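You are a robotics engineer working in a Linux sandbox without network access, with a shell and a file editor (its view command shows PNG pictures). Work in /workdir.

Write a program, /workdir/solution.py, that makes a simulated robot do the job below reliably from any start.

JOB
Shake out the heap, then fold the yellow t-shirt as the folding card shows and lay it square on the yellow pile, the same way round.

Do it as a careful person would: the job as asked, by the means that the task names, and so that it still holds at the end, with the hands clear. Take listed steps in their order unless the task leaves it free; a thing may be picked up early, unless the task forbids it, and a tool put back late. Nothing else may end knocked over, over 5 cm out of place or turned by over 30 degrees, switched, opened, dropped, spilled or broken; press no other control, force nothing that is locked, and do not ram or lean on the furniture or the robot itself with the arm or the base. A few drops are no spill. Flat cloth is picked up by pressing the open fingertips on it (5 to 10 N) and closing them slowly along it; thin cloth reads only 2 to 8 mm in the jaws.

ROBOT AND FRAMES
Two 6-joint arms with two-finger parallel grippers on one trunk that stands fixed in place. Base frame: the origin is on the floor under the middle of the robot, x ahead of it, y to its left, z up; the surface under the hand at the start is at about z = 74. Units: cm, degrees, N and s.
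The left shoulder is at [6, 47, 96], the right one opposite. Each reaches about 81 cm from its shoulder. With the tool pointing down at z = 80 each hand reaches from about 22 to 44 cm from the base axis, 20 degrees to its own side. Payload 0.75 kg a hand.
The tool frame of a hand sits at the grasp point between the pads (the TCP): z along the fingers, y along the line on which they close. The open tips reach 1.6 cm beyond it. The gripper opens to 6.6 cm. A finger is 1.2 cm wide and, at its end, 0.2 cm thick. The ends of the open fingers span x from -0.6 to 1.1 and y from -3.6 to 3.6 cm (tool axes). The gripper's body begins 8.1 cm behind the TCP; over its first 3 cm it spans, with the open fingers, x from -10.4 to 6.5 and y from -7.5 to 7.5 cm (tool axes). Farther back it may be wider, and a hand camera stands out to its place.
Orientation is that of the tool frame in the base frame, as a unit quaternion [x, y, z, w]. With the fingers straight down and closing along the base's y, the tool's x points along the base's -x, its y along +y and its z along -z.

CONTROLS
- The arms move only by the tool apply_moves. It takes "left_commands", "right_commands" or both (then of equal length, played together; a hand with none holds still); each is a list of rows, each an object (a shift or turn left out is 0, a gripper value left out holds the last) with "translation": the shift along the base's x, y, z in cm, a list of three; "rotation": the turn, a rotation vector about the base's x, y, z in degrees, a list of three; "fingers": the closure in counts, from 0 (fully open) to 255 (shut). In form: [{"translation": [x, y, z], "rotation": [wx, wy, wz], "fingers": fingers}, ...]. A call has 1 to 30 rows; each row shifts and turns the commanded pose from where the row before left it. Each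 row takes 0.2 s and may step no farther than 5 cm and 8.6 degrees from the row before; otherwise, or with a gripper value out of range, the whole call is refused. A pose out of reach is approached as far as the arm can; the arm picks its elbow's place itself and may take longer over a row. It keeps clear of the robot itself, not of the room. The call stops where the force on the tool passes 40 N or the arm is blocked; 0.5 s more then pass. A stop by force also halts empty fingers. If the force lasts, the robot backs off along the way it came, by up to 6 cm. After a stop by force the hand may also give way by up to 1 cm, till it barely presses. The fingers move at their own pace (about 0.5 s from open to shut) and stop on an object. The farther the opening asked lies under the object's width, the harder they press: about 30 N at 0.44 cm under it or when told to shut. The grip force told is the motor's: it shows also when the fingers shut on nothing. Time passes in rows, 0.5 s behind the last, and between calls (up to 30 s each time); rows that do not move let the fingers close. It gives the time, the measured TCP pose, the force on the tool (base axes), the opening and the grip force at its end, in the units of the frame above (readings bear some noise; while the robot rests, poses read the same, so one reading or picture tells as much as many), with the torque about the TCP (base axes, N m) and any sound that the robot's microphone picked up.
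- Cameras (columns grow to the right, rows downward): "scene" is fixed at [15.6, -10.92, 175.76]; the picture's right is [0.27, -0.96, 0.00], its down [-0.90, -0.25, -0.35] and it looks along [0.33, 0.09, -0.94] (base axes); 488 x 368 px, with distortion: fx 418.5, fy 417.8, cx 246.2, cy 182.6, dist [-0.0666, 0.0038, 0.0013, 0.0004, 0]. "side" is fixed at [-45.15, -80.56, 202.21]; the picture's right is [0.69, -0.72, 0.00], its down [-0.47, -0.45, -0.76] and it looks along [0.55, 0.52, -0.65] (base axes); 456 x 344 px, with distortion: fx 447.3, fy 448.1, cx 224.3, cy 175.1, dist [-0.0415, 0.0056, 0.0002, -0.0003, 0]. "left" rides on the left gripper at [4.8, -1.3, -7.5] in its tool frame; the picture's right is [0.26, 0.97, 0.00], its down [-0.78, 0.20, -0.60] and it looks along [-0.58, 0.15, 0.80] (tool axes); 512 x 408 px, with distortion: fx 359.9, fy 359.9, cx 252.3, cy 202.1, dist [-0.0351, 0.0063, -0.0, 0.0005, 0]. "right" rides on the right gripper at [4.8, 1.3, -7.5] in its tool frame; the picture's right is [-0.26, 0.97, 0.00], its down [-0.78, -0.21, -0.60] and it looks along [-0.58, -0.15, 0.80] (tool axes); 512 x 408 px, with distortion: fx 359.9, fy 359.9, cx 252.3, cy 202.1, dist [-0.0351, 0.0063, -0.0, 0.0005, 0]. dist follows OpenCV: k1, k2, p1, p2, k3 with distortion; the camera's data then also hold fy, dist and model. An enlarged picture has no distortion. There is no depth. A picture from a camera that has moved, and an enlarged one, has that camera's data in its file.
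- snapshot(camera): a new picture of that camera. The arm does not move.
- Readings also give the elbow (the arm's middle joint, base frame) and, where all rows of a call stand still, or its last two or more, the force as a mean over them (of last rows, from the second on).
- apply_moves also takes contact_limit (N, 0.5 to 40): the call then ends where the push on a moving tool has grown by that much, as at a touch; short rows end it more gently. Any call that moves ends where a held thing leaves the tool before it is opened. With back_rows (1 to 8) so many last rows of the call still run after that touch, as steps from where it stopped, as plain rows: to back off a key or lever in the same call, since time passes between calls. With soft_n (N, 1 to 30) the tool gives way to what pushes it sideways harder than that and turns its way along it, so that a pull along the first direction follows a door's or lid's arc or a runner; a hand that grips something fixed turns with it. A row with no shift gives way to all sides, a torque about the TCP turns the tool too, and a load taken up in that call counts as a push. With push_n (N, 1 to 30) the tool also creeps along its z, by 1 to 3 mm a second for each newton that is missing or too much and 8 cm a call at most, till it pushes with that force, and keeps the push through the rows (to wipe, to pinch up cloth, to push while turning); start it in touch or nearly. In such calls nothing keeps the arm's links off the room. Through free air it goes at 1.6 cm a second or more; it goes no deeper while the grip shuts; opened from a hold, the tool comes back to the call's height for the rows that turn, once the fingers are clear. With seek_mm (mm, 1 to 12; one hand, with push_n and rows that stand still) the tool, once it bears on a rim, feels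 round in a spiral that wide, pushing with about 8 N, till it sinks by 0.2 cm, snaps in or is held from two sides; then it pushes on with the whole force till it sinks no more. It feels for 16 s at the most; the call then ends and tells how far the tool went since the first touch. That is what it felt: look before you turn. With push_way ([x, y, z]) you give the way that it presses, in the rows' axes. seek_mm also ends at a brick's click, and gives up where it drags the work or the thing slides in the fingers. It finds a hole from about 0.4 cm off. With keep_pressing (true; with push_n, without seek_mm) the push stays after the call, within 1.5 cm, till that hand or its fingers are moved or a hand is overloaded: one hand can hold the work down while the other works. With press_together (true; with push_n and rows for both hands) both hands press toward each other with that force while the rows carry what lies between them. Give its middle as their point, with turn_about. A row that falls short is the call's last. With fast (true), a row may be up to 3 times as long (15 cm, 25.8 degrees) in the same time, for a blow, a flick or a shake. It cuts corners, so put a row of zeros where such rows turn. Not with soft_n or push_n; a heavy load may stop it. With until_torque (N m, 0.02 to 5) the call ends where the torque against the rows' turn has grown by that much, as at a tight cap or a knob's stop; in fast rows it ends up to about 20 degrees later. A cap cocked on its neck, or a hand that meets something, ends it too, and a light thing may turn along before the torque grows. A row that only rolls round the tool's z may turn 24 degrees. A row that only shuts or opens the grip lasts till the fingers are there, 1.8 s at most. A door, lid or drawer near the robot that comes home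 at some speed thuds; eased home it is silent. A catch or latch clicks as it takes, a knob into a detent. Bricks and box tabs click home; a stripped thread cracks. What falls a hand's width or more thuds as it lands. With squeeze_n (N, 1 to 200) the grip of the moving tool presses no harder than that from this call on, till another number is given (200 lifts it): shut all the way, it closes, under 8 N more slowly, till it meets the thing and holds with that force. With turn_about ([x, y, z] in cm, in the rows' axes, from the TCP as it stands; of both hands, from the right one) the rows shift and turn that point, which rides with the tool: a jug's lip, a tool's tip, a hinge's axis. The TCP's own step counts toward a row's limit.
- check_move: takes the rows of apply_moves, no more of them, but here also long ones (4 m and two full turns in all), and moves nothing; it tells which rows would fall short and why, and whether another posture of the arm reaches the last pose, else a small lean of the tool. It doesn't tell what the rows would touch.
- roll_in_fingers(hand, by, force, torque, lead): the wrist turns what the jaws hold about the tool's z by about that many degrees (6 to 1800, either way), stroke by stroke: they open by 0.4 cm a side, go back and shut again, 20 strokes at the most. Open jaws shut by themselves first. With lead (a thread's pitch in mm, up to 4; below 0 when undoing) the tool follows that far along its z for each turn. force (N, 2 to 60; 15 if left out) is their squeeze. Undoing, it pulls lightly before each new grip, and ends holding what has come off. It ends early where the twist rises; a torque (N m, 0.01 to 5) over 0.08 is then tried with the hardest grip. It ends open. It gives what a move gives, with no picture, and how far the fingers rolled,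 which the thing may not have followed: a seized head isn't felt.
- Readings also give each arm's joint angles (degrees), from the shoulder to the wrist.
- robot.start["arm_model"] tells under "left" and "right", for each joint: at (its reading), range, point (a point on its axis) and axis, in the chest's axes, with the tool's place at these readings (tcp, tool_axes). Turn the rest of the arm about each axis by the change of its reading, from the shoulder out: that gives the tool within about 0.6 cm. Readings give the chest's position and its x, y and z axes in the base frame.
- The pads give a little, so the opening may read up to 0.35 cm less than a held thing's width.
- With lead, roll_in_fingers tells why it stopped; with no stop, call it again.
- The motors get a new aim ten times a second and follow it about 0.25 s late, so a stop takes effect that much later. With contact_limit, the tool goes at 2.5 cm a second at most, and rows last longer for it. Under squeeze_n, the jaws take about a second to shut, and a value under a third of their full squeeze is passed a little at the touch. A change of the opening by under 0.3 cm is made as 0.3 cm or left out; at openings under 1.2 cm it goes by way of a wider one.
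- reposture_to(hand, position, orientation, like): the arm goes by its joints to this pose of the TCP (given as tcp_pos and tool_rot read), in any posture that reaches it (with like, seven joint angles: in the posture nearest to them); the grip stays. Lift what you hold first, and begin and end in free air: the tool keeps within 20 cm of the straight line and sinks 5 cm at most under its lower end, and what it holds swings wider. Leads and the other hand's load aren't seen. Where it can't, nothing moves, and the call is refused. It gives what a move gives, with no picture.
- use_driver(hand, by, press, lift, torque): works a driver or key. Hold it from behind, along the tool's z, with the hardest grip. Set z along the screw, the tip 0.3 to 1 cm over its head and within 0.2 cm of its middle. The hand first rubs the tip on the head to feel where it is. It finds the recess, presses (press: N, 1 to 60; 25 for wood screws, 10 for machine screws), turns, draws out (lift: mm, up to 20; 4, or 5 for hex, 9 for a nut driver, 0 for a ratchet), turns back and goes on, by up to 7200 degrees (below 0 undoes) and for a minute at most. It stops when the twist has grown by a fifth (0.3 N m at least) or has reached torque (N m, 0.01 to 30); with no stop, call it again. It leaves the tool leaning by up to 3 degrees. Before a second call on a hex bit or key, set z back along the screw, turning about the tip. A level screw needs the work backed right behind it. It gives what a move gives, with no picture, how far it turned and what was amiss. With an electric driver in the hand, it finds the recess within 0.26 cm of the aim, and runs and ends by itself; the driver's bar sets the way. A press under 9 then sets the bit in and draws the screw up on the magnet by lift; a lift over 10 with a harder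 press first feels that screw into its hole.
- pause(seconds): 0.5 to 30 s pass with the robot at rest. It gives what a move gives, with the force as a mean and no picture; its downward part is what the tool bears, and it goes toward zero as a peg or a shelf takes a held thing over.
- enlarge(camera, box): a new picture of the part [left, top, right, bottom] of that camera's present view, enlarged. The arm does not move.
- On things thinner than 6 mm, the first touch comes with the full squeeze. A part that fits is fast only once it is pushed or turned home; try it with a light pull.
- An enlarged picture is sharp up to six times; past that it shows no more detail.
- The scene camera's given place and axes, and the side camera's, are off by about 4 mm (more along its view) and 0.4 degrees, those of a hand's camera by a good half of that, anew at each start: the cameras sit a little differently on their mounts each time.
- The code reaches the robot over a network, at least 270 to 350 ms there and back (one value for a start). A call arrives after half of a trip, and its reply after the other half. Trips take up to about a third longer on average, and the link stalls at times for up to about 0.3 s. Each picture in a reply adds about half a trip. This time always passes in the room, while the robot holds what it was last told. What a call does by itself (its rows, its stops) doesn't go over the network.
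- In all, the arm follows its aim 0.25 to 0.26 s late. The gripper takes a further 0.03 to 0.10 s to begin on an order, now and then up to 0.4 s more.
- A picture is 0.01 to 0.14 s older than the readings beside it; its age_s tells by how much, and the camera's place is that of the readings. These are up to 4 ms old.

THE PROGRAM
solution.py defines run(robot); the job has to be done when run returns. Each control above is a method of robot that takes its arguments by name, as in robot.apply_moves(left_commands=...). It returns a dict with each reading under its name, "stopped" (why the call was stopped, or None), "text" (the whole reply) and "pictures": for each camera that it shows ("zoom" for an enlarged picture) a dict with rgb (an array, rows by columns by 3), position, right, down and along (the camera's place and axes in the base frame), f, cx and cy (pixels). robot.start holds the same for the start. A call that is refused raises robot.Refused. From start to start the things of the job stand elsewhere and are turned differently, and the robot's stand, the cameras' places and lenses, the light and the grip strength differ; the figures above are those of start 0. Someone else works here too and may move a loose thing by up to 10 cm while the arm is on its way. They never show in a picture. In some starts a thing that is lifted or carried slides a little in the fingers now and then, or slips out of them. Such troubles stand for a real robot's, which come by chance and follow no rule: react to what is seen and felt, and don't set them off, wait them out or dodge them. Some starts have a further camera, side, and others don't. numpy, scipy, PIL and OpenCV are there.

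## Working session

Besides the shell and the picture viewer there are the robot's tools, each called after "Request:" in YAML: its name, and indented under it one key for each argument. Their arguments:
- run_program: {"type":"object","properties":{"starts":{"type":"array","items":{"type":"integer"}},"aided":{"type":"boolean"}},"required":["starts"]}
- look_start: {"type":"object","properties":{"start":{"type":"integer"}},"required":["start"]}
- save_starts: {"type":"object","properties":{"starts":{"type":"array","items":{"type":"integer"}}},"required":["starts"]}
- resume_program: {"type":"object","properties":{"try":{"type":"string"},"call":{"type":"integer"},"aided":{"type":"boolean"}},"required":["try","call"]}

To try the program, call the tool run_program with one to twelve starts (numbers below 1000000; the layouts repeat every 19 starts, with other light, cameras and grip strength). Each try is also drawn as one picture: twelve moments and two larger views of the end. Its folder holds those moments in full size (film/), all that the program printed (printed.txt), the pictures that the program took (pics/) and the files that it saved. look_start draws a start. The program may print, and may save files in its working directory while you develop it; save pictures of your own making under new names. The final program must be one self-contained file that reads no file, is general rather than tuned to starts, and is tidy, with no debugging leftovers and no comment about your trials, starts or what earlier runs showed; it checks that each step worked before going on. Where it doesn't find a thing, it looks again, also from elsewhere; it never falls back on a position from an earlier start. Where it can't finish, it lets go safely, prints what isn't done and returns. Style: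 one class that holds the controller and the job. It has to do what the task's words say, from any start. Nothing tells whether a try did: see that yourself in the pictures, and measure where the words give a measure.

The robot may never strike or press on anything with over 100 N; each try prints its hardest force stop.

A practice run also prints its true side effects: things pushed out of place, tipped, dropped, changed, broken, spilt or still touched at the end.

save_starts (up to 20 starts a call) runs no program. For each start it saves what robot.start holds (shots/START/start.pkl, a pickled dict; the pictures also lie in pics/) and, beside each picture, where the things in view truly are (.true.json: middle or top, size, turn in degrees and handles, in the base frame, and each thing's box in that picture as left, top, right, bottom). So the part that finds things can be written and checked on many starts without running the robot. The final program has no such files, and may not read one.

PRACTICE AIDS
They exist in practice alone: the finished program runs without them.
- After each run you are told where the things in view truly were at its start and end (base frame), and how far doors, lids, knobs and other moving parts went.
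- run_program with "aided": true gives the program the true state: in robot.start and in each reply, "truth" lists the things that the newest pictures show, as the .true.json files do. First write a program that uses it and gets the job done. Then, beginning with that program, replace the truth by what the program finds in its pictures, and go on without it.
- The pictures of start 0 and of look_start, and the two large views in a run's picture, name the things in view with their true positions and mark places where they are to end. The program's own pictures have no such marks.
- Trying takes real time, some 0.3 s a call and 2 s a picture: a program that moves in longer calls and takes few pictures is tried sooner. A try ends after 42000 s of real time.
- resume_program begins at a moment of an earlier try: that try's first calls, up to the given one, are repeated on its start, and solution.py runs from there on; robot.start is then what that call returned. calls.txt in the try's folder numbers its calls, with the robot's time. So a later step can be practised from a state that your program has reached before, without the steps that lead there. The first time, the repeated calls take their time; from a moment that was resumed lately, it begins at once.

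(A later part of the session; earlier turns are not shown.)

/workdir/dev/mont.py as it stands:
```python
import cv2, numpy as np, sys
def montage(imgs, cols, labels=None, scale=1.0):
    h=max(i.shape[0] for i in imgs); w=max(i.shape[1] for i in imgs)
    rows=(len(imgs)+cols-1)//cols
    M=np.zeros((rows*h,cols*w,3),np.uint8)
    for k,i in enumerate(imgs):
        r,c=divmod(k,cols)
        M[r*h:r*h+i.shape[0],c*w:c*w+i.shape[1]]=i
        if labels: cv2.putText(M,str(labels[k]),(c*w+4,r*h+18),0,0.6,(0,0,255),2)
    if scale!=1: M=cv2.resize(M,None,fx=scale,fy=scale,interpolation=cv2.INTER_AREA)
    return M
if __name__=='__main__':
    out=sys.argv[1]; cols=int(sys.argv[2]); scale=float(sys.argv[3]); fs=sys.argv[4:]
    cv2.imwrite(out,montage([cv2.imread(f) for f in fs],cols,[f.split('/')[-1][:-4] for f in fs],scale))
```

Request:
run_program:
  starts: [0,1,3,4,5,26,9,11,12,14,16,17]
  aided: true

```text
start 0: the program ran to its end; ended at 112 s after 46 calls; force stops 0; side effects: club tee is still touched; picture: runs/008_start0/film.png
truly, at the start (base frame, cm): yellow t-shirt middle [40.8, -9.1, 77.5], its own corners (two of the hem, then the upper outer ends) [[42.4, -15.5, 74.1], [38.4, -9.7, 74.1], [43.3, 1.2, 74.1], [45.0, -7.3, 74.1]], the middle of its top edge [43.2, -7.9, 81.6], 17% lying open; folded yellow t-shirt middle [40.5, 24.6, 77.1], turned -85.0 degrees; folded yellow t-shirt middle [41.7, 25.4, 75.0], turned -88.0 degrees; malachite box middle [33.5, -52.6, 75.7], turned -96.0 degrees; azurite box middle [42.7, -52.6, 75.7], turned -83.0 degrees; folding card middle [73.0, 14.4, 88.5], turned -95.0 degrees
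truly, at the end (base frame, cm): yellow t-shirt middle [42.5, -17.1, 74.6], its own corners (two of the hem, then the upper outer ends) [[28.6, 2.6, 75.0], [45.5, 10.3, 74.2], [71.3, -19.8, 74.6], [25.7, -32.5, 75.9]], the middle of its top edge [49.3, -36.6, 74.2], 84% lying open; malachite box middle [33.5, -52.6, 75.7], turned -96.0 degrees; folded yellow t-shirt middle [40.5, 24.6, 77.1], turned -85.0 degrees; azurite box middle [42.7, -52.6, 75.7], turned -83.0 degrees; folded yellow t-shirt middle [41.7, 25.4, 75.0], turned -88.0 degrees; amethyst box middle [33.5, -62.8, 75.7], turned -85.0 degrees; pyrite box middle [42.7, -62.8, 75.7], turned -93.0 degrees; label feeder middle [58.6, -58.0, 77.7], turned -90.0 degrees
truly, parts that move: brown carton left wall turns from 90 (shut) to 0 (open) degrees: 2 at the start, 2 to 2 on the way, 2 at the end; brown carton left top flap turns from 90 (shut) to 0 (open) degrees: 0 at the start, 0 to 0 on the way, 0 at the end

start 1: the program ran to its end; ended at 159 s after 65 calls; force stops 0; side effects: club tee is still touched; picture: runs/008_start1/film.png
truly, at the start (base frame, cm): yellow t-shirt middle [46.6, -0.7, 77.5], its own corners (two of the hem, then the upper outer ends) [[51.2, -5.3, 74.1], [44.9, -2.4, 74.1], [43.4, 9.5, 74.1], [49.2, 3.1, 74.1]], the middle of its top edge [48.0, 1.6, 81.6], 17% lying open; folded yellow t-shirt middle [46.7, 21.5, 77.1], turned -80.0 degrees; folded yellow t-shirt middle [47.8, 22.8, 75.0], turned -83.0 degrees
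truly, at the end (base frame, cm): yellow t-shirt middle [45.3, -23.5, 74.6], its own corners (two of the hem, then the upper outer ends) [[28.0, 0.0, 74.1], [51.8, 0.7, 74.5], [72.0, -28.9, 75.4], [26.9, -36.1, 75.7]], the middle of its top edge [49.3, -43.1, 74.2], 87% lying open; malachite box middle [33.5, -52.6, 75.7], turned -96.0 degrees; azurite box middle [42.7, -52.6, 75.7], turned -83.0 degrees; amethyst box middle [33.5, -62.8, 75.7], turned -85.0 degrees; folded yellow t-shirt middle [46.7, 21.5, 77.1], turned -80.0 degrees; folded yellow t-shirt middle [47.8, 22.8, 75.0], turned -83.0 degrees; pyrite box middle [42.7, -62.8, 75.7], turned -93.0 degrees; label feeder middle [58.6, -58.0, 77.7], turned -90.0 degrees; brown carton left bottom flap middle [35.0, -78.5, 74.8], turned to 0.0 degrees (shut 90.0, open 0.0)
truly, parts that move: brown carton left bottom flap turns from 90 (shut) to 0 (open) degrees: 0 at the start, 0 to 0 on the way, 0 at the end; brown carton left top flap turns from 90 (shut) to 0 (open) degrees: 0 at the start, 0 to 0 on the way, 0 at the end; brown carton left wall turns from 90 (shut) to 0 (open) degrees: 2 at the start, 2 to 2 on the way, 2 at the end; brown carton front bottom flap turns from 90 (shut) to 0 (open) degrees: 0 at the start, 0 to 0 on the way, 0 at the end

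start 3: the program ran to its end; ended at 100 s after 44 calls; force stops 0; side effects: none; picture: runs/008_start3/film.png
truly, at the start (base frame, cm): yellow t-shirt middle [44.9, -8.4, 77.5], its own corners (two of the hem, then the upper outer ends) [[47.4, -14.4, 74.1], [42.6, -9.3, 74.1], [45.9, 2.2, 74.1], [48.7, -5.9, 74.1]], the middle of its top edge [47.1, -6.7, 81.6], 17% lying open; folded yellow t-shirt middle [40.7, 22.7, 77.1], turned -85.0 degrees; folded yellow t-shirt middle [41.9, 23.5, 75.0], turned -87.0 degrees
truly, at the end (base frame, cm): yellow t-shirt middle [33.6, -20.6, 74.6], its own corners (two of the hem, then the upper outer ends) [[27.2, 8.8, 74.7], [45.3, -17.5, 77.0], [28.4, -39.8, 75.7], [47.6, -8.3, 74.1]], the middle of its top edge [43.7, -35.4, 74.2], 57% lying open; amethyst box middle [33.5, -62.8, 75.7], turned -85.0 degrees; malachite box middle [33.5, -52.6, 75.7], turned -96.0 degrees; brown carton left bottom flap middle [35.0, -78.5, 74.8], turned to 0.0 degrees (shut 90.0, open 0.0); pyrite box middle [42.7, -62.8, 75.7], turned -93.0 degrees; brown carton front bottom flap middle [34.6, -82.0, 74.2], turned to 0.0 degrees (shut 90.0, open 0.0); azurite box middle [42.7, -52.6, 75.7], turned -83.0 degrees; brown carton left wall middle [43.0, -78.5, 74.8], turned to 2.0 degrees (shut 90.0, open 0.0)
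truly, parts that move: brown carton left top flap turns from 90 (shut) to 0 (open) degrees: 0 at the start, 0 to 0 on the way, 0 at the end; brown carton left bottom flap turns from 90 (shut) to 0 (open) degrees: 0 at the start, 0 to 0 on the way, 0 at the end; brown carton left wall turns from 90 (shut) to 0 (open) degrees: 2 at the start, 2 to 2 on the way, 2 at the end; brown carton front bottom flap turns from 90 (shut) to 0 (open) degrees: 0 at the start, 0 to 0 on the way, 0 at the end

start 4: the program ran to its end; ended at 108 s after 43 calls; force stops 0; side effects: club tee is still touched; picture: runs/008_start4/film.png
truly, at the start (base frame, cm): yellow t-shirt middle [39.3, -1.8, 77.5], its own corners (two of the hem, then the upper outer ends) [[40.6, -8.1, 74.1], [36.9, -2.3, 74.1], [42.3, 8.4, 74.1], [43.6, -0.1, 74.1]], the middle of its top edge [41.7, -0.6, 81.6], 17% lying open; folded yellow t-shirt middle [37.4, 36.2, 77.1], turned -85.0 degrees; folded yellow t-shirt middle [38.6, 37.1, 75.0], turned -87.0 degrees; folding card middle [67.6, 3.0, 88.5], turned -74.0 degrees
truly, at the end (base frame, cm): yellow t-shirt middle [44.4, -18.3, 74.8], its own corners (two of the hem, then the upper outer ends) [[28.6, 2.6, 74.3], [52.2, 8.0, 74.2], [69.7, -22.0, 74.1], [26.9, -31.8, 76.9]], the middle of its top edge [49.8, -37.8, 74.2], 83% lying open; azurite box middle [37.7, -47.6, 75.7], turned -83.0 degrees; amethyst box middle [28.5, -57.8, 75.7], turned -85.0 degrees; pyrite box middle [37.7, -57.8, 75.7], turned -93.0 degrees; label feeder middle [53.6, -53.0, 77.7], turned -90.0 degrees; folded yellow t-shirt middle [37.4, 36.2, 77.1], turned -85.0 degrees; folded yellow t-shirt middle [38.6, 37.1, 75.0], turned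 -87.0 degrees; folding card middle [67.6, 3.0, 88.5], turned -74.0 degrees

start 5: the program ran to its end; ended at 147 s after 62 calls; force stops 0; side effects: club tee is still touched; picture: runs/008_start5/film.png
truly, at the start (base frame, cm): yellow t-shirt middle [41.0, 1.0, 77.5], its own corners (two of the hem, then the upper outer ends) [[45.1, -4.0, 74.1], [39.1, -0.5, 74.1], [38.9, 11.5, 74.1], [44.0, 4.5, 74.1]], the middle of its top edge [42.6, 3.2, 81.6], 17% lying open; folded yellow t-shirt middle [46.2, 42.4, 77.1], turned -90.0 degrees; folded yellow t-shirt middle [47.1, 42.8, 75.0], turned -92.0 degrees; folding card middle [79.0, 29.4, 88.5], turned -98.0 degrees; malachite box middle [33.5, -42.6, 75.7], turned -96.0 degrees; azurite box middle [42.7, -42.6, 75.7], turned -83.0 degrees
truly, at the end (base frame, cm): yellow t-shirt middle [39.2, -11.0, 75.0], its own corners (two of the hem, then the upper outer ends) [[27.6, 9.2, 77.4], [48.0, 14.0, 74.2], [65.1, -10.3, 74.9], [24.5, -25.5, 76.7]], the middle of its top edge [45.7, -28.8, 74.2], 74% lying open; malachite box middle [33.5, -42.6, 75.7], turned -96.0 degrees; azurite box middle [42.7, -42.6, 75.7], turned -83.0 degrees; amethyst box middle [33.5, -52.8, 75.7], turned -85.0 degrees; pyrite box middle [42.7, -52.8, 75.7], turned -93.0 degrees; folded yellow t-shirt middle [46.2, 42.4, 77.1], turned -90.0 degrees; folded yellow t-shirt middle [47.1, 42.8, 75.0], turned -92.0 degrees; label feeder middle [58.6, -48.0, 77.7], turned -90.0 degrees; brown carton left bottom flap middle [35.0, -68.5, 74.8], turned to 0.0 degrees (shut 90.0, open 0.0)
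truly, parts that move: brown carton left bottom flap turns from 90 (shut) to 0 (open) degrees: 0 at the start, 0 to 0 on the way, 0 at the end; brown carton front bottom flap turns from 90 (shut) to 0 (open) degrees: 0 at the start, 0 to 0 on the way, 0 at the end; brown carton left wall turns from 90 (shut) to 0 (open) degrees: 2 at the start, 2 to 2 on the way, 2 at the end; brown carton back bottom flap turns from 90 (shut) to 0 (open) degrees: 0 at the start, 0 to 0 on the way, 0 at the end; brown carton back wall turns from 90 (shut) to 0 (open) degrees: 178 at the start, 178 to 178 on the way, 178 at the end; brown carton left top flap turns from 90 (shut) to 0 (open) degrees: 0 at the start, 0 to 0 on the way, 0 at the end

start 26: the program ran to its end; ended at 223 s after 93 calls; force stops 1, the hardest at 55 N; side effects: swap azurite tipped; picture: runs/008_start26/film.png
truly, at the start (base frame, cm): yellow t-shirt middle [44.1, 7.4, 77.5], its own corners (two of the hem, then the upper outer ends) [[46.2, 1.2, 74.1], [41.8, 6.6, 74.1], [45.7, 17.9, 74.1], [48.1, 9.6, 74.1]], the middle of its top edge [46.4, 8.8, 81.6], 17% lying open; folded yellow t-shirt middle [52.7, 39.7, 77.1], turned -100.0 degrees; folded yellow t-shirt middle [53.7, 39.2, 75.0], turned -102.0 degrees; malachite box middle [38.5, -37.6, 75.7], turned -96.0 degrees; azurite box middle [47.7, -37.6, 75.7], turned -83.0 degrees
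truly, at the end (base frame, cm): yellow t-shirt middle [43.3, -20.3, 75.7], its own corners (two of the hem, then the upper outer ends) [[43.5, -25.9, 78.7], [41.5, -17.4, 78.8], [46.2, -20.6, 76.8], [46.4, -20.4, 74.5]], the middle of its top edge [43.6, -31.9, 74.2], 23% lying open; malachite box middle [38.5, -37.6, 75.7], turned -96.0 degrees; azurite box middle [47.4, -39.9, 76.3], turned -26.0 degrees; pyrite box middle [47.7, -47.8, 75.7], turned -93.0 degrees; label feeder middle [63.6, -43.0, 77.7], turned -90.0 degrees; amethyst box middle [38.5, -47.8, 75.7], turned -85.0 degrees
truly, parts that move: brown carton left bottom flap turns from 90 (shut) to 0 (open) degrees: 0 at the start, 0 to 0 on the way, 0 at the end; brown carton left wall turns from 90 (shut) to 0 (open) degrees: 2 at the start, 2 to 2 on the way, 2 at the end; brown carton left top flap turns from 90 (shut) to 0 (open) degrees: 0 at the start, 0 to 0 on the way, 0 at the end; brown carton back wall turns from 90 (shut) to 0 (open) degrees: 178 at the start, 178 to 178 on the way, 178 at the end; brown carton front bottom flap turns from 90 (shut) to 0 (open) degrees: 0 at the start, 0 to 0 on the way, 0 at the end; brown carton front top flap turns from 90 (shut) to 0 (open) degrees: 0 at the start, 0 to 0 on the way, 0 at the end

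start 9: the program ran to its end; ended at 97 s after 43 calls; force stops 0; side effects: club tee is still touched; picture: runs/008_start9/film.png
truly, at the start (base frame, cm): yellow t-shirt middle [48.5, -10.9, 77.5], its own corners (two of the hem, then the upper outer ends) [[50.7, -17.1, 74.1], [46.2, -11.8, 74.1], [50.0, -0.4, 74.1], [52.5, -8.7, 74.1]], the middle of its top edge [50.7, -9.4, 81.6], 17% lying open; folded yellow t-shirt middle [50.2, 18.7, 77.1], turned -83.0 degrees; folded yellow t-shirt middle [51.4, 19.7, 75.0], turned -86.0 degrees; malachite box middle [38.5, -57.6, 75.7], turned -96.0 degrees; azurite box middle [47.7, -57.6, 75.7], turned -83.0 degrees
truly, at the end (base frame, cm): yellow t-shirt middle [46.3, -23.1, 74.8], its own corners (two of the hem, then the upper outer ends) [[31.9, -4.6, 75.0], [55.1, 0.3, 74.7], [71.3, -23.8, 74.1], [28.6, -38.0, 77.1]], the middle of its top edge [51.6, -40.8, 74.2], 77% lying open; malachite box middle [38.5, -57.6, 75.7], turned -96.0 degrees; azurite box middle [47.7, -57.6, 75.7], turned -83.0 degrees; folded yellow t-shirt middle [50.2, 18.7, 77.1], turned -83.0 degrees; amethyst box middle [38.5, -67.8, 75.7], turned -85.0 degrees; folded yellow t-shirt middle [51.4, 19.7, 75.0], turned -86.0 degrees; pyrite box middle [47.7, -67.8, 75.7], turned -93.0 degrees; label feeder middle [63.6, -63.0, 77.7], turned -90.0 degrees
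truly, parts that move: brown carton left bottom flap turns from 90 (shut) to 0 (open) degrees: 0 at the start, 0 to 0 on the way, 0 at the end; brown carton front bottom flap turns from 90 (shut) to 0 (open) degrees: 0 at the start, 0 to 0 on the way, 0 at the end; brown carton left wall turns from 90 (shut) to 0 (open) degrees: 2 at the start, 2 to 2 on the way, 2 at the end; brown carton left top flap turns from 90 (shut) to 0 (open) degrees: 0 at the start, 0 to 0 on the way, 0 at the end; brown carton front top flap turns from 90 (shut) to 0 (open) degrees: 0 at the start, 0 to 0 on the way, 0 at the end

start 11: the program ran to its end; ended at 96 s after 43 calls; force stops 0; side effects: club tee is still touched; picture: runs/008_start11/film.png
truly, at the start (base frame, cm): yellow t-shirt middle [46.3, -10.3, 77.5], its own corners (two of the hem, then the upper outer ends) [[48.3, -16.5, 74.1], [44.0, -11.0, 74.1], [48.2, 0.2, 74.1], [50.4, -8.1, 74.1]], the middle of its top edge [48.6, -8.8, 81.6], 17% lying open; folded yellow t-shirt middle [44.8, 21.5, 77.1], turned -81.0 degrees; folded yellow t-shirt middle [46.0, 22.7, 75.0], turned -84.0 degrees; malachite box middle [33.5, -62.6, 75.7], turned -96.0 degrees; folding card middle [76.3, 7.4, 88.5], turned -70.0 degrees; azurite box middle [42.7, -62.6, 75.7], turned -83.0 degrees
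truly, at the end (base frame, cm): yellow t-shirt middle [45.5, -23.6, 74.6], its own corners (two of the hem, then the upper outer ends) [[28.0, -2.1, 74.7], [58.0, 1.6, 74.4], [69.0, -28.3, 74.7], [25.0, -36.2, 74.9]], the middle of its top edge [48.8, -43.4, 74.2], 87% lying open; malachite box middle [33.5, -62.6, 75.7], turned -96.0 degrees; folded yellow t-shirt middle [44.8, 21.5, 77.1], turned -81.0 degrees; folded yellow t-shirt middle [46.0, 22.7, 75.0], turned -84.0 degrees; azurite box middle [42.7, -62.6, 75.7], turned -83.0 degrees; amethyst box middle [33.5, -72.8, 75.7], turned -85.0 degrees; pyrite box middle [42.7, -72.8, 75.7], turned -93.0 degrees
truly, parts that move: brown carton left bottom flap turns from 90 (shut) to 0 (open) degrees: 0 at the start, 0 to 0 on the way, 0 at the end; brown carton front bottom flap turns from 90 (shut) to 0 (open) degrees: 0 at the start, 0 to 0 on the way, 0 at the end; brown carton left wall turns from 90 (shut) to 0 (open) degrees: 2 at the start, 2 to 2 on the way, 2 at the end

start 12: the program ran to its end; ended at 122 s after 54 calls; force stops 0; side effects: club tee is still touched; picture: runs/008_start12/film.png
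truly, at the start (base frame, cm): yellow t-shirt middle [43.2, 12.0, 77.5], its own corners (two of the hem, then the upper outer ends) [[46.9, 6.6, 74.1], [41.2, 10.6, 74.1], [42.0, 22.5, 74.1], [46.5, 15.2, 74.1]], the middle of its top edge [45.0, 14.0, 81.6], 17% lying open; folded yellow t-shirt middle [39.4, 39.2, 77.1], turned -90.0 degrees; folded yellow t-shirt middle [40.3, 39.5, 75.0], turned -93.0 degrees; folding card middle [70.9, 28.2, 88.5], turned -97.0 degrees; azurite box middle [37.7, -37.6, 75.7], turned -83.0 degrees; malachite box middle [28.5, -37.6, 75.7], turned -96.0 degrees
truly, at the end (base frame, cm): yellow t-shirt middle [41.6, -9.4, 75.2], its own corners (two of the hem, then the upper outer ends) [[27.9, 12.3, 75.4], [56.2, 13.9, 74.2], [60.8, -16.1, 75.1], [26.1, -18.0, 78.3]], the middle of its top edge [45.1, -27.7, 74.2], 76% lying open; azurite box middle [37.7, -37.6, 75.7], turned -83.0 degrees; folded yellow t-shirt middle [39.4, 39.2, 77.1], turned -90.0 degrees; folded yellow t-shirt middle [40.3, 39.5, 75.0], turned -93.0 degrees; pyrite box middle [37.7, -47.8, 75.7], turned -93.0 degrees; label feeder middle [53.6, -43.0, 77.7], turned -90.0 degrees

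start 14: the program ran to its end; ended at 99 s after 43 calls; force stops 0; side effects: club tee is still touched; picture: runs/008_start14/film.png
truly, at the start (base frame, cm): yellow t-shirt middle [48.4, -2.7, 77.5], its own corners (two of the hem, then the upper outer ends) [[52.3, -7.9, 74.1], [46.4, -4.1, 74.1], [46.8, 7.8, 74.1], [51.5, 0.6, 74.1]], the middle of its top edge [50.1, -0.6, 81.6], 17% lying open; folded yellow t-shirt middle [46.1, 20.3, 77.1], turned -83.0 degrees; folded yellow t-shirt middle [47.3, 21.4, 75.0], turned -85.0 degrees; azurite box middle [47.7, -57.6, 75.7], turned -83.0 degrees; label feeder middle [63.6, -63.0, 77.7], turned -90.0 degrees; pyrite box middle [47.7, -67.8, 75.7], turned -93.0 degrees; amethyst box middle [38.5, -67.8, 75.7], turned -85.0 degrees
truly, at the end (base frame, cm): yellow t-shirt middle [46.5, -23.1, 74.5], its own corners (two of the hem, then the upper outer ends) [[30.6, -2.1, 75.5], [54.8, 4.6, 74.2], [74.7, -29.6, 74.4], [28.8, -36.5, 76.4]], the middle of its top edge [50.9, -43.2, 74.2], 85% lying open; malachite box middle [38.5, -57.6, 75.7], turned -96.0 degrees; folded yellow t-shirt middle [46.1, 20.3, 77.1], turned -83.0 degrees; azurite box middle [47.7, -57.6, 75.7], turned -83.0 degrees; folded yellow t-shirt middle [47.3, 21.4, 75.0], turned -85.0 degrees; amethyst box middle [38.5, -67.8, 75.7], turned -85.0 degrees; pyrite box middle [47.7, -67.8, 75.7], turned -93.0 degrees; label feeder middle [63.6, -63.0, 77.7], turned -90.0 degrees
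truly, parts that move: brown carton left bottom flap turns from 90 (shut) to 0 (open) degrees: 0 at the start, 0 to 0 on the way, 0 at the end; brown carton front bottom flap turns from 90 (shut) to 0 (open) degrees: 0 at the start, 0 to 0 on the way, 0 at the end; brown carton left wall turns from 90 (shut) to 0 (open) degrees: 2 at the start, 2 to 2 on the way, 2 at the end; brown carton left top flap turns from 90 (shut) to 0 (open) degrees: 0 at the start, 0 to 0 on the way, 0 at the end

start 16: the program ran to its end; ended at 127 s after 52 calls; force stops 0; side effects: none; picture: runs/008_start16/film.png
truly, at the start (base frame, cm): yellow t-shirt middle [49.2, 9.1, 77.5], its own corners (two of the hem, then the upper outer ends) [[53.4, 4.1, 74.1], [47.3, 7.5, 74.1], [46.9, 19.4, 74.1], [52.1, 12.6, 74.1]], the middle of its top edge [50.8, 11.3, 81.6], 17% lying open; folded yellow t-shirt middle [44.1, 31.8, 77.1], turned -83.0 degrees; folded yellow t-shirt middle [45.3, 32.7, 75.0], turned -86.0 degrees; malachite box middle [33.5, -42.6, 75.7], turned -96.0 degrees; folding card middle [73.7, 20.7, 88.5], turned -101.0 degrees; azurite box middle [42.7, -42.6, 75.7], turned -83.0 degrees
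truly, at the end (base frame, cm): yellow t-shirt middle [33.8, -19.2, 74.9], its own corners (two of the hem, then the upper outer ends) [[26.0, 10.4, 76.0], [43.1, -17.8, 74.9], [33.5, -37.4, 78.2], [49.8, -8.0, 74.1]], the middle of its top edge [43.5, -34.3, 74.2], 52% lying open; brown carton left bottom flap middle [35.0, -68.5, 74.8], turned to 0.0 degrees (shut 90.0, open 0.0); amethyst box middle [33.5, -52.8, 75.7], turned -85.0 degrees; brown carton front bottom flap middle [34.6, -72.0, 74.2], turned to 0.0 degrees (shut 90.0, open 0.0); brown carton left wall middle [43.0, -68.5, 74.8], turned to 2.0 degrees (shut 90.0, open 0.0); brown carton middle [43.0, -72.0, 74.2], turned -90.0 degrees; pyrite box middle [42.7, -52.8, 75.7], turned -93.0 degrees; brown carton back bottom flap middle [34.6, -86.0, 75.1], turned to 0.0 degrees (shut 90.0, open 0.0); malachite box middle [33.5, -42.6, 75.7], turned -96.0 degrees; brown carton back wall middle [43.0, -86.0, 75.1], turned to 178.0 degrees (shut 90.0, open 0.0); brown carton left top flap middle [51.0, -68.5, 74.8], turned to 0.0 degrees (shut 90.0, open 0.0); azurite box middle [42.7, -42.6, 75.7], turned -83.0 degrees
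truly, parts that move: brown carton left bottom flap turns from 90 (shut) to 0 (open) degrees: 0 at the start, 0 to 0 on the way, 0 at the end; brown carton front bottom flap turns from 90 (shut) to 0 (open) degrees: 0 at the start, 0 to 0 on the way, 0 at the end; brown carton left wall turns from 90 (shut) to 0 (open) degrees: 2 at the start, 2 to 2 on the way, 2 at the end; brown carton back bottom flap turns from 90 (shut) to 0 (open) degrees: 0 at the start, 0 to 0 on the way, 0 at the end; brown carton back wall turns from 90 (shut) to 0 (open) degrees: 178 at the start, 178 to 178 on the way, 178 at the end; brown carton left top flap turns from 90 (shut) to 0 (open) degrees: 0 at the start, 0 to 0 on the way, 0 at the end

start 17: the program ran to its end; ended at 101 s after 46 calls; force stops 0; side effects: club tee is still touched; picture: runs/008_start17/film.png
truly, at the start (base frame, cm): yellow t-shirt middle [39.3, -3.4, 77.5], its own corners (two of the hem, then the upper outer ends) [[41.0, -9.7, 74.1], [36.9, -4.1, 74.1], [41.8, 6.9, 74.1], [43.5, -1.5, 74.1]], the middle of its top edge [41.7, -2.1, 81.6], 17% lying open; folded yellow t-shirt middle [38.4, 34.9, 77.1], turned -100.0 degrees; folded yellow t-shirt middle [39.4, 34.5, 75.0], turned -103.0 degrees; folding card middle [69.3, 21.8, 88.5], turned -77.0 degrees; malachite box middle [28.5, -47.6, 75.7], turned -96.0 degrees; azurite box middle [37.7, -47.6, 75.7], turned -83.0 degrees
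truly, at the end (base frame, cm): yellow t-shirt middle [44.6, -17.7, 74.7], its own corners (two of the hem, then the upper outer ends) [[29.4, 1.5, 74.9], [50.3, 8.6, 74.2], [65.3, -17.7, 74.1], [25.4, -31.6, 76.0]], the middle of its top edge [50.4, -37.0, 74.2], 82% lying open; malachite box middle [28.5, -47.6, 75.7], turned -96.0 degrees; azurite box middle [37.7, -47.6, 75.7], turned -83.0 degrees; amethyst box middle [28.5, -57.8, 75.7], turned -85.0 degrees; pyrite box middle [37.7, -57.8, 75.7], turned -93.0 degrees; folded yellow t-shirt middle [38.4, 34.9, 77.1], turned -100.0 degrees; folded yellow t-shirt middle [39.4, 34.5, 75.0], turned -103.0 degrees; label feeder middle [53.6, -53.0, 77.7], turned -90.0 degrees; brown carton left bottom flap middle [30.0, -73.5, 74.8], turned to 0.0 degrees (shut 90.0, open 0.0); brown carton left wall middle [38.0, -73.5, 74.8], turned to 2.0 degrees (shut 90.0, open 0.0)
truly, parts that move: brown carton left bottom flap turns from 90 (shut) to 0 (open) degrees: 0 at the start, 0 to 0 on the way, 0 at the end; brown carton front bottom flap turns from 90 (shut) to 0 (open) degrees: 0 at the start, 0 to 0 on the way, 0 at the end; brown carton left wall turns from 90 (shut) to 0 (open) degrees: 2 at the start, 2 to 2 on the way, 2 at the end; brown carton back bottom flap turns from 90 (shut) to 0 (open) degrees: 0 at the start, 0 to 0 on the way, 0 at the end; brown carton left top flap turns from 90 (shut) to 0 (open) degrees: 0 at the start, 0 to 0 on the way, 0 at the end; brown carton back wall turns from 90 (shut) to 0 (open) degrees: 178 at the start, 178 to 178 on the way, 178 at the end; brown carton front top flap turns from 90 (shut) to 0 (open) degrees: 0 at the start, 0 to 0 on the way, 0 at the end
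```

```bash
cd /workdir; for s in 0 1 3 4 5 26 9 11 12 14 16 17; do echo "== $s $(grep var runs/008_start$s/log.txt | cut -c1-30) $(grep -E '^\[' runs/008_start$s/log.txt | tail -1)"; grep -E '!!|fit' runs/008_start$s/log.txt | paste -sd'|' | cut -c1-260; done; python3 dev/mont.py tmp/a.png 4 0.66 $(for s in 0 1 4 5 9 11 12 14 17; do ls runs/008_start$s/v*_side.png | tail -1; done) $(for s in 3 16 26; do ls runs/008_start$s/v*_diag.png | tail -1; done)
```

```text
== 0 var (0, 0, 30, 3.5, 3) pile [4 [44] sidelay wall 2617 t 111.1  
!! miss ['right']|!! not S|  fit [ 46.  -28.6] 17.4 [7.8 1.1 0.9 8.9]|  fit [ 47.3 -28. ] 17.5 [6.2 0.8 0.7 7.6]
== 1 var (1, 8, 30, 3.5, 3) pile [4 [63] sidelay wall 3255 t 157.3  
!! miss ['right']|!! not S|!! diag failed|  fit [ 46.3 -35. ] 10.2 [5.7 0.8 0.9 4.3]|  fit [ 46.8 -34.7] 10.6 [5.2 1.  0.9 4.1]
== 3 var (2, 0, 0, 3.5, 3) pile [40 [44] park wall 1943 t 99.5  
!! miss ['right']|!! miss ['right']|!! resync right|!! not S|!! unreachable left [ 47.4 -14.6  74.1]|!! diag failed
== 4 var (0, 8, 0, 2.5, 3) pile [37 [41] sidelay wall 2648 t 106.7  
  fit [ 46.9 -29.9] 11.1 [3.6 1.7 0.6 4.5]|  fit [ 47.2 -29.2] 12.6 [3.2 3.3 0.7 4.9]
== 5 var (1, 0, 30, 2.5, 3) pile [4 [60] sidelay wall 3116 t 145.7  
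!! diag failed|!! not S|!! resync left|  fit [ 44. -21.] 14.4 [5.3 6.  1.3 8.2]|!! resync left|  fit [ 44.2 -21. ] 14.1 [5.  6.1 1.1 7.9]
== 26 var (2, 8, 30, 2.5, 3) pile [5 [93] release wall 3892 t 223.0  
!! unreachable left [ 45.6 -30.3  92.7]|!! resync right|  fit [ 43.8 -22.5] -0.3 [1.2 1.9 0.5 2.4]|!! miss ['right']|!! miss ['right']|!! miss ['right']|!! miss ['right']|!! miss ['right']|!! miss ['right']
== 9 var (0, 0, 0, 3.5, 0) pile [50 [41] sidelay wall 2093 t 95.7  
  fit [ 49.4 -34.5] 14.3 [3.9 4.8 1.1 7.3]|  fit [ 50.1 -34.2] 14.3 [4.9 5.7 2.3 6.5]
== 11 var (1, 0, 0, 2.5, 6) pile [44 [41] sidelay wall 2091 t 94.4  
  fit [ 46.8 -34.4] 8.5 [2.1 4.3 0.3 2.7]|  fit [ 46.8 -34.7] 8.1 [2.  4.5 0.9 2.4]
== 12 var (2, 0, 30, 3.5, 6) pile [3 [52] sidelay wall 2661 t 120.9  
!! miss ['right']|  fit [ 41.9 -20.2] 3.7 [3.2 8.  3.6 5. ]|  fit [ 41.7 -20.6] 2.4 [2.5 7.6 3.6 4.6]
== 14 var (0, 8, 30, 2.5, 6) pile [4 [41] sidelay wall 2220 t 98.1  
  fit [ 49.4 -34.5] 11.2 [3.2 0.4 0.3 3.8]|  fit [ 49.6 -34.4] 11.4 [3.3 0.3 0.3 3.9]
== 16 var (1, 8, 0, 3.5, 0) pile [44 [52] park wall 2684 t 126.8  
!! diag failed|!! not S|!! diag failed
== 17 var (2, 0, 30, 2.5, 0) pile [3 [44] sidelay wall 2126 t 100.3  
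  fit [ 47.2 -28.5] 14.0 [3.1 4.6 0.2 6.4]|  fit [ 47.  -28.1] 15.9 [3.3 7.4 1.  7.8]
```

View /workdir/tmp/a.png

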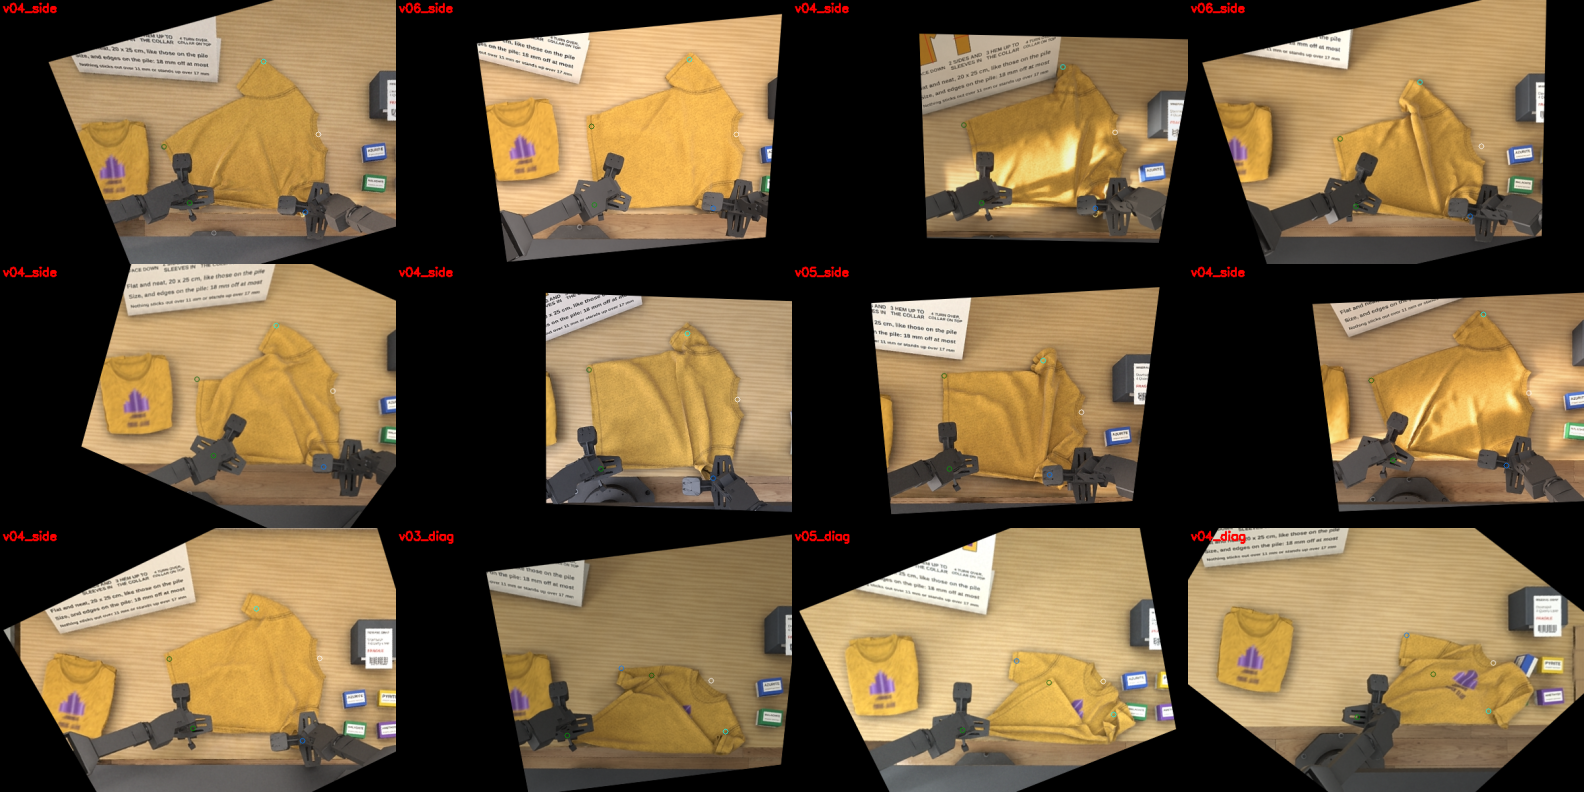

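```bash
cd /workdir; for s in 0 1 3 4 5 26 9 11 12 14 16 17; do echo $s $(stat -c %y runs/008_start$s/cal.pkl | cut -c12-19) $(stat -c %y runs/008_start$s/log.txt | cut -c12-19); done; ls runs/008_start26/v*; python3 dev/mont.py tmp/a.png 3 0.85 $(ls runs/008_start26/v*.png | tail -6); sed -n '/sidelay/,$p' runs/008_start26/log.txt | cut -c1-175 | sed 's/clamp 0.0 //' | head -90
```

```text
0 04:17:10 05:00:53
1 04:17:09 05:11:36
3 04:17:02 04:49:11
4 04:16:36 05:00:50
5 04:16:33 05:08:41
26 04:17:07 05:21:46
9 04:16:33 04:51:34
11 04:16:36 04:51:32
12 04:16:35 05:00:59
14 04:16:36 04:53:40
16 04:17:06 05:01:36
17 04:17:08 04:52:38
runs/008_start26/v01_shift.png
runs/008_start26/v02_line.png
runs/008_start26/v03_line.png
runs/008_start26/v04_diag.png
runs/008_start26/v05_side.png
runs/008_start26/v06_fold1.png
runs/008_start26/v07_fold2.png
runs/008_start26/v08_fold3.png
[52] sidelay wall 3144 t 140.4  
     l [30.5 13.  74.9] err [ 0.09  0.49 -0.26] lean 0 F [0.7, -1.8, -0.4] w 0.21 32.9 q [ 54  33   0 103  -1  44  54]
     r [ 23.6 -20.8  77. ] err [0.56 0.23 0.81] lean 0 F [0.2, 1.1, 1.3] w 0.35 12.6 q [ 56  16   0 129   0  34 -10]
     T [[30.3, 13.2, 75.5], [58.8, 13.5, 74.2], [68.3, -21.5, 74.1], [23.8, -20.4, 77.1]] neck [44.2, -31.7, 74.2] open 0.9 top 78.3
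  look side 53 [[23.4, -26.0, 75.8], [66.2, -25.6, 74.6], [59.0, 13.5, 75.3], [27.7, 13.3, 74.9]]
  fit [ 43.8 -22.5] -0.3 [1.2 1.9 0.5 2.4]
[55] fold wall 3204 t 144.4  
     l [36.2 12.  75.6] err [-0.34  0.21  0.04] lean 30 F [-2.7, 2.4, 0.8] w 0.21 32.9 q [41 54  0 65 19 85 35]
     r [ 45.6 -21.3  75.7] err [-0.36  0.44  0.05] lean 30 F [-3.9, -1.6, 0.2] w 0.35 13.6 q [ 27  60   0  53  13  94 -41]
     T [[36.3, 12.3, 76.2], [58.6, 13.2, 74.2], [67.8, -21.9, 74.1], [45.7, -20.9, 75.5]] neck [43.5, -31.9, 74.2] open 0.7 top 77.8
[56] release wall 3221 t 146.3  
     l [36.1 12.2 82.3] err [-0.5   0.41 -1.27] lean 30 F [-0.6, -0.6, -1.4] w 2.99 0.1 q [41 48  0 64 19 94 37]
     r [ 45.6 -21.4  82.3] err [-0.3   0.26 -1.31] lean 30 F [-0.9, -0.4, -0.7] w 2.94 0.2 q [ 27  55   0  50  14 104 -40]
     T [[37.9, 14.3, 75.0], [58.6, 13.2, 74.2], [67.7, -21.9, 74.1], [46.5, -20.8, 75.1]] neck [43.5, -31.9, 74.2] open 0.71 top 77.9
[57] park wall 3224 t 148.9  
     l [ 20.2  61.7 104.2] err [ 0.21 -0.33  0.15] lean 0 F [-0.9, -2.1, -1.2] w 2.99 0.1 q [-46 -30   0 118   0  91   0]
     r [ 20.2 -65.3 104.1] err [0.18 0.69 0.07] lean 0 F [-0.1, 0.5, -1.3] w 2.94 0.1 q [-52 -24   0 114  -1  90   2]
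     T [[37.9, 14.3, 75.0], [58.6, 13.2, 74.2], [67.7, -21.9, 74.1], [46.5, -20.8, 75.1]] neck [43.5, -31.9, 74.2] open 0.71 top 77.9
  look fold1 58 [[32.0, 13.5, 75.3], [34.6, -30.9, 74.7], [68.9, -22.2, 75.0], [58.6, 13.2, 74.2]]
  grips {'right': [66.1, -21.1, 74.0, 16.6, 18.7, 48.3], 'left': [57.2, 11.9, 74.0, 9.3, -9.1, -44.4]}
[59] over wall 3233 t 152.4  
     l [57.2 12.2 75.9] err [-0.04  0.29  0.08] lean 13 F [0.3, -0.8, 0.6] w 2.51 0.1 q [ 33  59   0  50   4  59 -13]
     r [ 65.9 -20.9  75.7] err [-0.16  0.15 -0.12] lean 25 F [-2.4, -1.2, 0.4] w 2.55 0.0 q [ 20  61   0  49  15  50 -36]
     T [[37.9, 14.3, 75.0], [58.6, 13.2, 74.2], [67.8, -21.9, 74.1], [46.5, -20.7, 75.1]] neck [43.5, -31.9, 74.2] open 0.71 top 77.9
[60] press wall 3249 t 153.6  
     l [57.6 11.9 74.6] err [0.27 0.35 0.73] lean 13 F [-1.9, 1.3, 7.5] w 2.51 0.0 q [ 33  60   0  50   4  57 -13]
     r [ 66.2 -20.8  74.7] err [-0.02  0.42  0.62] lean 25 F [-6.2, -2.3, 8.0] w 2.53 0.0 q [ 20  62   0  48  16  48 -37]
     T [[37.9, 14.3, 75.0], [59.2, 12.9, 74.1], [68.2, -21.8, 74.1], [46.5, -20.8, 75.1]] neck [43.5, -31.9, 74.2] open 0.71 top 77.9
[61] pinch2 wall 3290 t 155.4  
     l [57.4 11.6 74.6] err [ 0.15 -0.    0.71] lean 13 F [-2.8, 2.5, 6.8] w 0.18 33.1 q [ 33  60   0  49   4  56 -13]
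     r [ 66.6 -20.9  74.7] err [0.36 0.29 0.59] lean 25 F [-3.5, -2.4, 5.0] w 0.0 25.7 q [ 19  63   0  48  16  48 -38]
     T [[38.3, 14.7, 75.1], [58.4, 12.2, 74.7], [67.9, -21.1, 74.1], [46.5, -20.7, 75.1]] neck [43.6, -31.9, 74.2] open 0.72 top 77.9
!! miss ['right']
[62] release wall 3320 t 157.4  
     r [ 66.1 -20.9  80.2] err [-0.19  0.36 -1.94] lean 26 F [4.8, 1.9, -1.3] w 2.99 0.0 q [ 20  57   0  48  15  54 -36]
     T [[38.3, 14.7, 75.1], [58.4, 12.2, 74.7], [68.7, -22.6, 74.1], [46.6, -20.6, 75.1]] neck [43.8, -31.9, 74.2] open 0.72 top 77.9
  grips {'right': [65.4, -20.7, 74.0, 15.0, 18.7, 51.4]}
[63] over wall 3342 t 159.2  
     r [ 65.6 -20.9  76. ] err [ 0.24 -0.14  0.17] lean 24 F [1.0, 0.2, 0.9] w 2.51 0.0 q [ 20  61   0  49  16  51 -39]
     T [[38.3, 14.7, 75.1], [58.4, 12.2, 74.7], [68.7, -22.6, 74.1], [46.6, -20.6, 75.1]] neck [43.8, -31.9, 74.2] open 0.72 top 77.9
[64] pinch0 wall 3385 t 162.8  
     r [ 65.7 -20.4  74.6] err [ 0.52  0.24 -0.09] lean 24 F [0.7, 0.3, 7.2] w 0.18 33.3 q [ 20  62   0  49  17  48 -40]
     T [[38.5, 14.6, 75.1], [58.4, 12.2, 74.7], [68.4, -21.6, 74.1], [46.8, -20.7, 75.1]] neck [43.9, -31.9, 74.2] open 0.71 top 77.9
[65] fold wall 3415 t 165.9  
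     l [51.3 12.2 75.1] err [-0.13  0.49 -0.52] lean 30 F [1.1, -2.2, -0.4] w 0.18 32.7 q [ 45  46   0  83 -36  35  27]
     r [ 42.1 -21.4  76.1] err [0.37 0.3  0.49] lean 30 F [0.7, 0.5, 0.3] w 0.18 33.3 q [ 46  28   0 119 -65  24  53]
     T [[38.4, 14.6, 75.1], [52.8, 11.7, 74.8], [44.1, -19.3, 77.5], [45.7, -20.6, 74.9]] neck [43.9, -31.9, 74.2] open 0.49 top 78.3
[66] release wall 3437 t 167.7  
     l [51.2 12.4 81.8] err [-0.24  0.78 -1.76] lean 30 F [-0.8, -0.4, -1.9] w 2.99 0.0 q [ 45  38   0  82 -30  44  19]
     r [ 41.5 -21.9  82.6] err [-0.23 -0.19 -1.03] lean 30 F [-0.4, -0.8, -1.7] w 2.99 0.1 q [ 46  17   0 118 -44  31  29]
     T [[38.4, 14.6, 75.1], [53.2, 11.5, 75.0], [44.5, -19.5, 77.6], [46.1, -20.5, 74.6]] neck [43.8, -32.0, 74.2] open 0.49 top 78.8
[67] park wall 3443 t 170.3  
     l [ 20.   61.8 104.1] err [-0.   -0.24  0.11] lean 0 F [-0.5, -1.7, -1.9] w 2.99 0.0 q [-47 -30   0 118   1  91   0]
     r [ 20.1 -65.  103.9] err [ 0.14  0.96 -0.09] lean 0 F [-1.5, 1.6, -1.4] w 2.99 0.0 q [-52 -25   0 115   0  89   2]
     T [[38.4, 14.6, 75.1], [53.2, 11.5, 75.0], [44.5, -19.5, 77.6], [46.1, -20.5, 74.6]] neck [43.8, -32.0, 74.2] open 0.49 top 78.8
  look fold2 68 [[34.4, -30.4, 75.4], [51.5, -32.2, 75.6], [55.4, 11.2, 74.4], [32.5, 13.8, 75.3]]
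  grips {'right': [44.0, 12.8, 74.0, 37.6, 26.4, 35.1]}
[70] over wall 3450 t 174.6  
     r [44.3 12.3 75. ] err [ 0.26 -0.49 -0.84] lean 46 F [-2.3, -4.8, 2.2] w 2.48 0.0 q [ 63  66   0  50 -43  31  59]
     T [[38.4, 14.6, 75.1], [53.2, 11.5, 75.0], [44.5, -19.5, 77.6], [46.1, -20.5, 74.6]] neck [43.8, -32.0, 74.2] open 0.49 top 78.8
[71] press wall 3465 t 175.8  
     r [44.5 12.9 74.7] err [ 0.75 -0.35 -0.14] lean 46 F [-1.6, -4.7, 4.7] w 2.48 0.0 q [ 64  68   0  47 -44  31  59]
     T [[38.6, 14.8, 75.3], [53.4, 11.6, 75.2], [44.6, -19.5, 77.6], [46.1, -20.5, 74.6]] neck [43.8, -32.0, 74.2] open 0.5 top 78.8
[72] pinch2 wall 3484 t 177.7  
     r [44.4 13.2 74.7] err [ 0.63 -0.09 -0.17] lean 46 F [-0.4, -4.6, 4.7] w 0.0 25.6 q [ 64  68   0  47 -44  31  60]
     T [[39.0, 14.9, 75.2], [53.1, 11.9, 75.0], [44.7, -19.2, 77.6], [46.1, -20.4, 74.6]] neck [43.8, -32.0, 74.2] open 0.49 top 78.8
!! miss ['right']
[73] release wall 3508 t 180.0  
     r [43.9 13.  80.3] err [ 0.14 -0.28 -2.58] lean 46 F [2.8, 5.1, -2.4] w 2.99 0.0 q [ 64  61   0  48 -37  37  52]
     T [[39.1, 14.8, 75.2], [53.5, 11.5, 74.8], [44.7, -19.2, 77.6], [46.1, -20.4, 74.6]] neck [43.8, -32.0, 74.2] open 0.5 top 78.8
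  grips {'right': [44.0, 12.0, 74.0, 39.9, 22.8, 29.7]}
[74] over wall 3513 t 181.8  
     r [44.4 11.4 74.8] err [ 0.41 -0.57 -0.97] lean 46 F [-0.8, -4.3, 1.5] w 2.51 0.0 q [ 64  66   0  49 -47  35  67]
     T [[39.1, 14.8, 75.2], [53.5, 11.5, 74.8], [44.7, -19.2, 77.6], [46.1, -20.4, 74.6]] neck [43.8, -32.0, 74.2] open 0.5 top 78.8
[75] pinch0 wall 3558 t 185.5  
     r [44.2 12.7 74.6] err [ 0.63  0.15 -1.24] lean 46 F [-0.9, -3.1, 7.9] w 0.0 25.9 q [ 65  68   0  45 -48  35  68]
     T [[38.9, 15.8, 75.2], [53.1, 12.7, 74.7], [44.9, -18.1, 77.5], [46.1, -19.5, 74.6]] neck [44.1, -31.2, 74.2] open 0.51 top 78.8
!! miss ['right']
[76] release wall 3576 t 187.3  
     r [43.5 12.5 79.8] err [-0.05 -0.08 -2.25] lean 46 F [1.7, 5.8, -1.7] w 2.99 0.1 q [ 65  62   0  47 -42  40  61]
     T [[39.1, 15.7, 75.3], [53.3, 12.5, 74.7], [44.9, -18.1, 77.5], [46.1, -19.5, 74.6]] neck [44.1, -31.2, 74.2] open 0.5 top 78.8
  grips {'right': [44.0, 11.2, 74.0, 39.2, 19.9, 26.9]}
[77] over wall 3580 t 189.1  
     r [43.8 11.2 75.2] err [-0.21 -0.06 -0.64] lean 44 F [-0.7, -2.9, 1.3] w 2.51 0.0 q [ 65  65   0  49 -45  38  67]
     T [[39.1, 15.7, 75.3], [53.3, 12.5, 74.7], [44.9, -18.1, 77.5], [46.1, -19.5, 74.6]] neck [44.1, -31.2, 74.2] open 0.5 top 78.8
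[78] pinch0 wall 3619 t 193.0  
     r [44.3 11.7 74.6] err [ 0.14  0.4  -0.9 ] lean 44 F [-2.5, -2.0, 5.8] w 0.18 33.0 q [ 65  68   0  46 -46  38  67]
     T [[40.0, 16.0, 74.9], [53.4, 13.1, 74.7], [45.0, -17.5, 77.5], [46.2, -18.9, 74.6]] neck [44.1, -30.7, 74.2] open 0.5 top 78.8
[79] hemfold wall 3658 t 197.0  
     r [ 43.9 -31.7  76.5] err [0.11 0.63 0.52] lean 20 F [1.3, 0.3, 0.5] w 0.18 32.8 q [ 12  28   0 113  32  39 -40]
```

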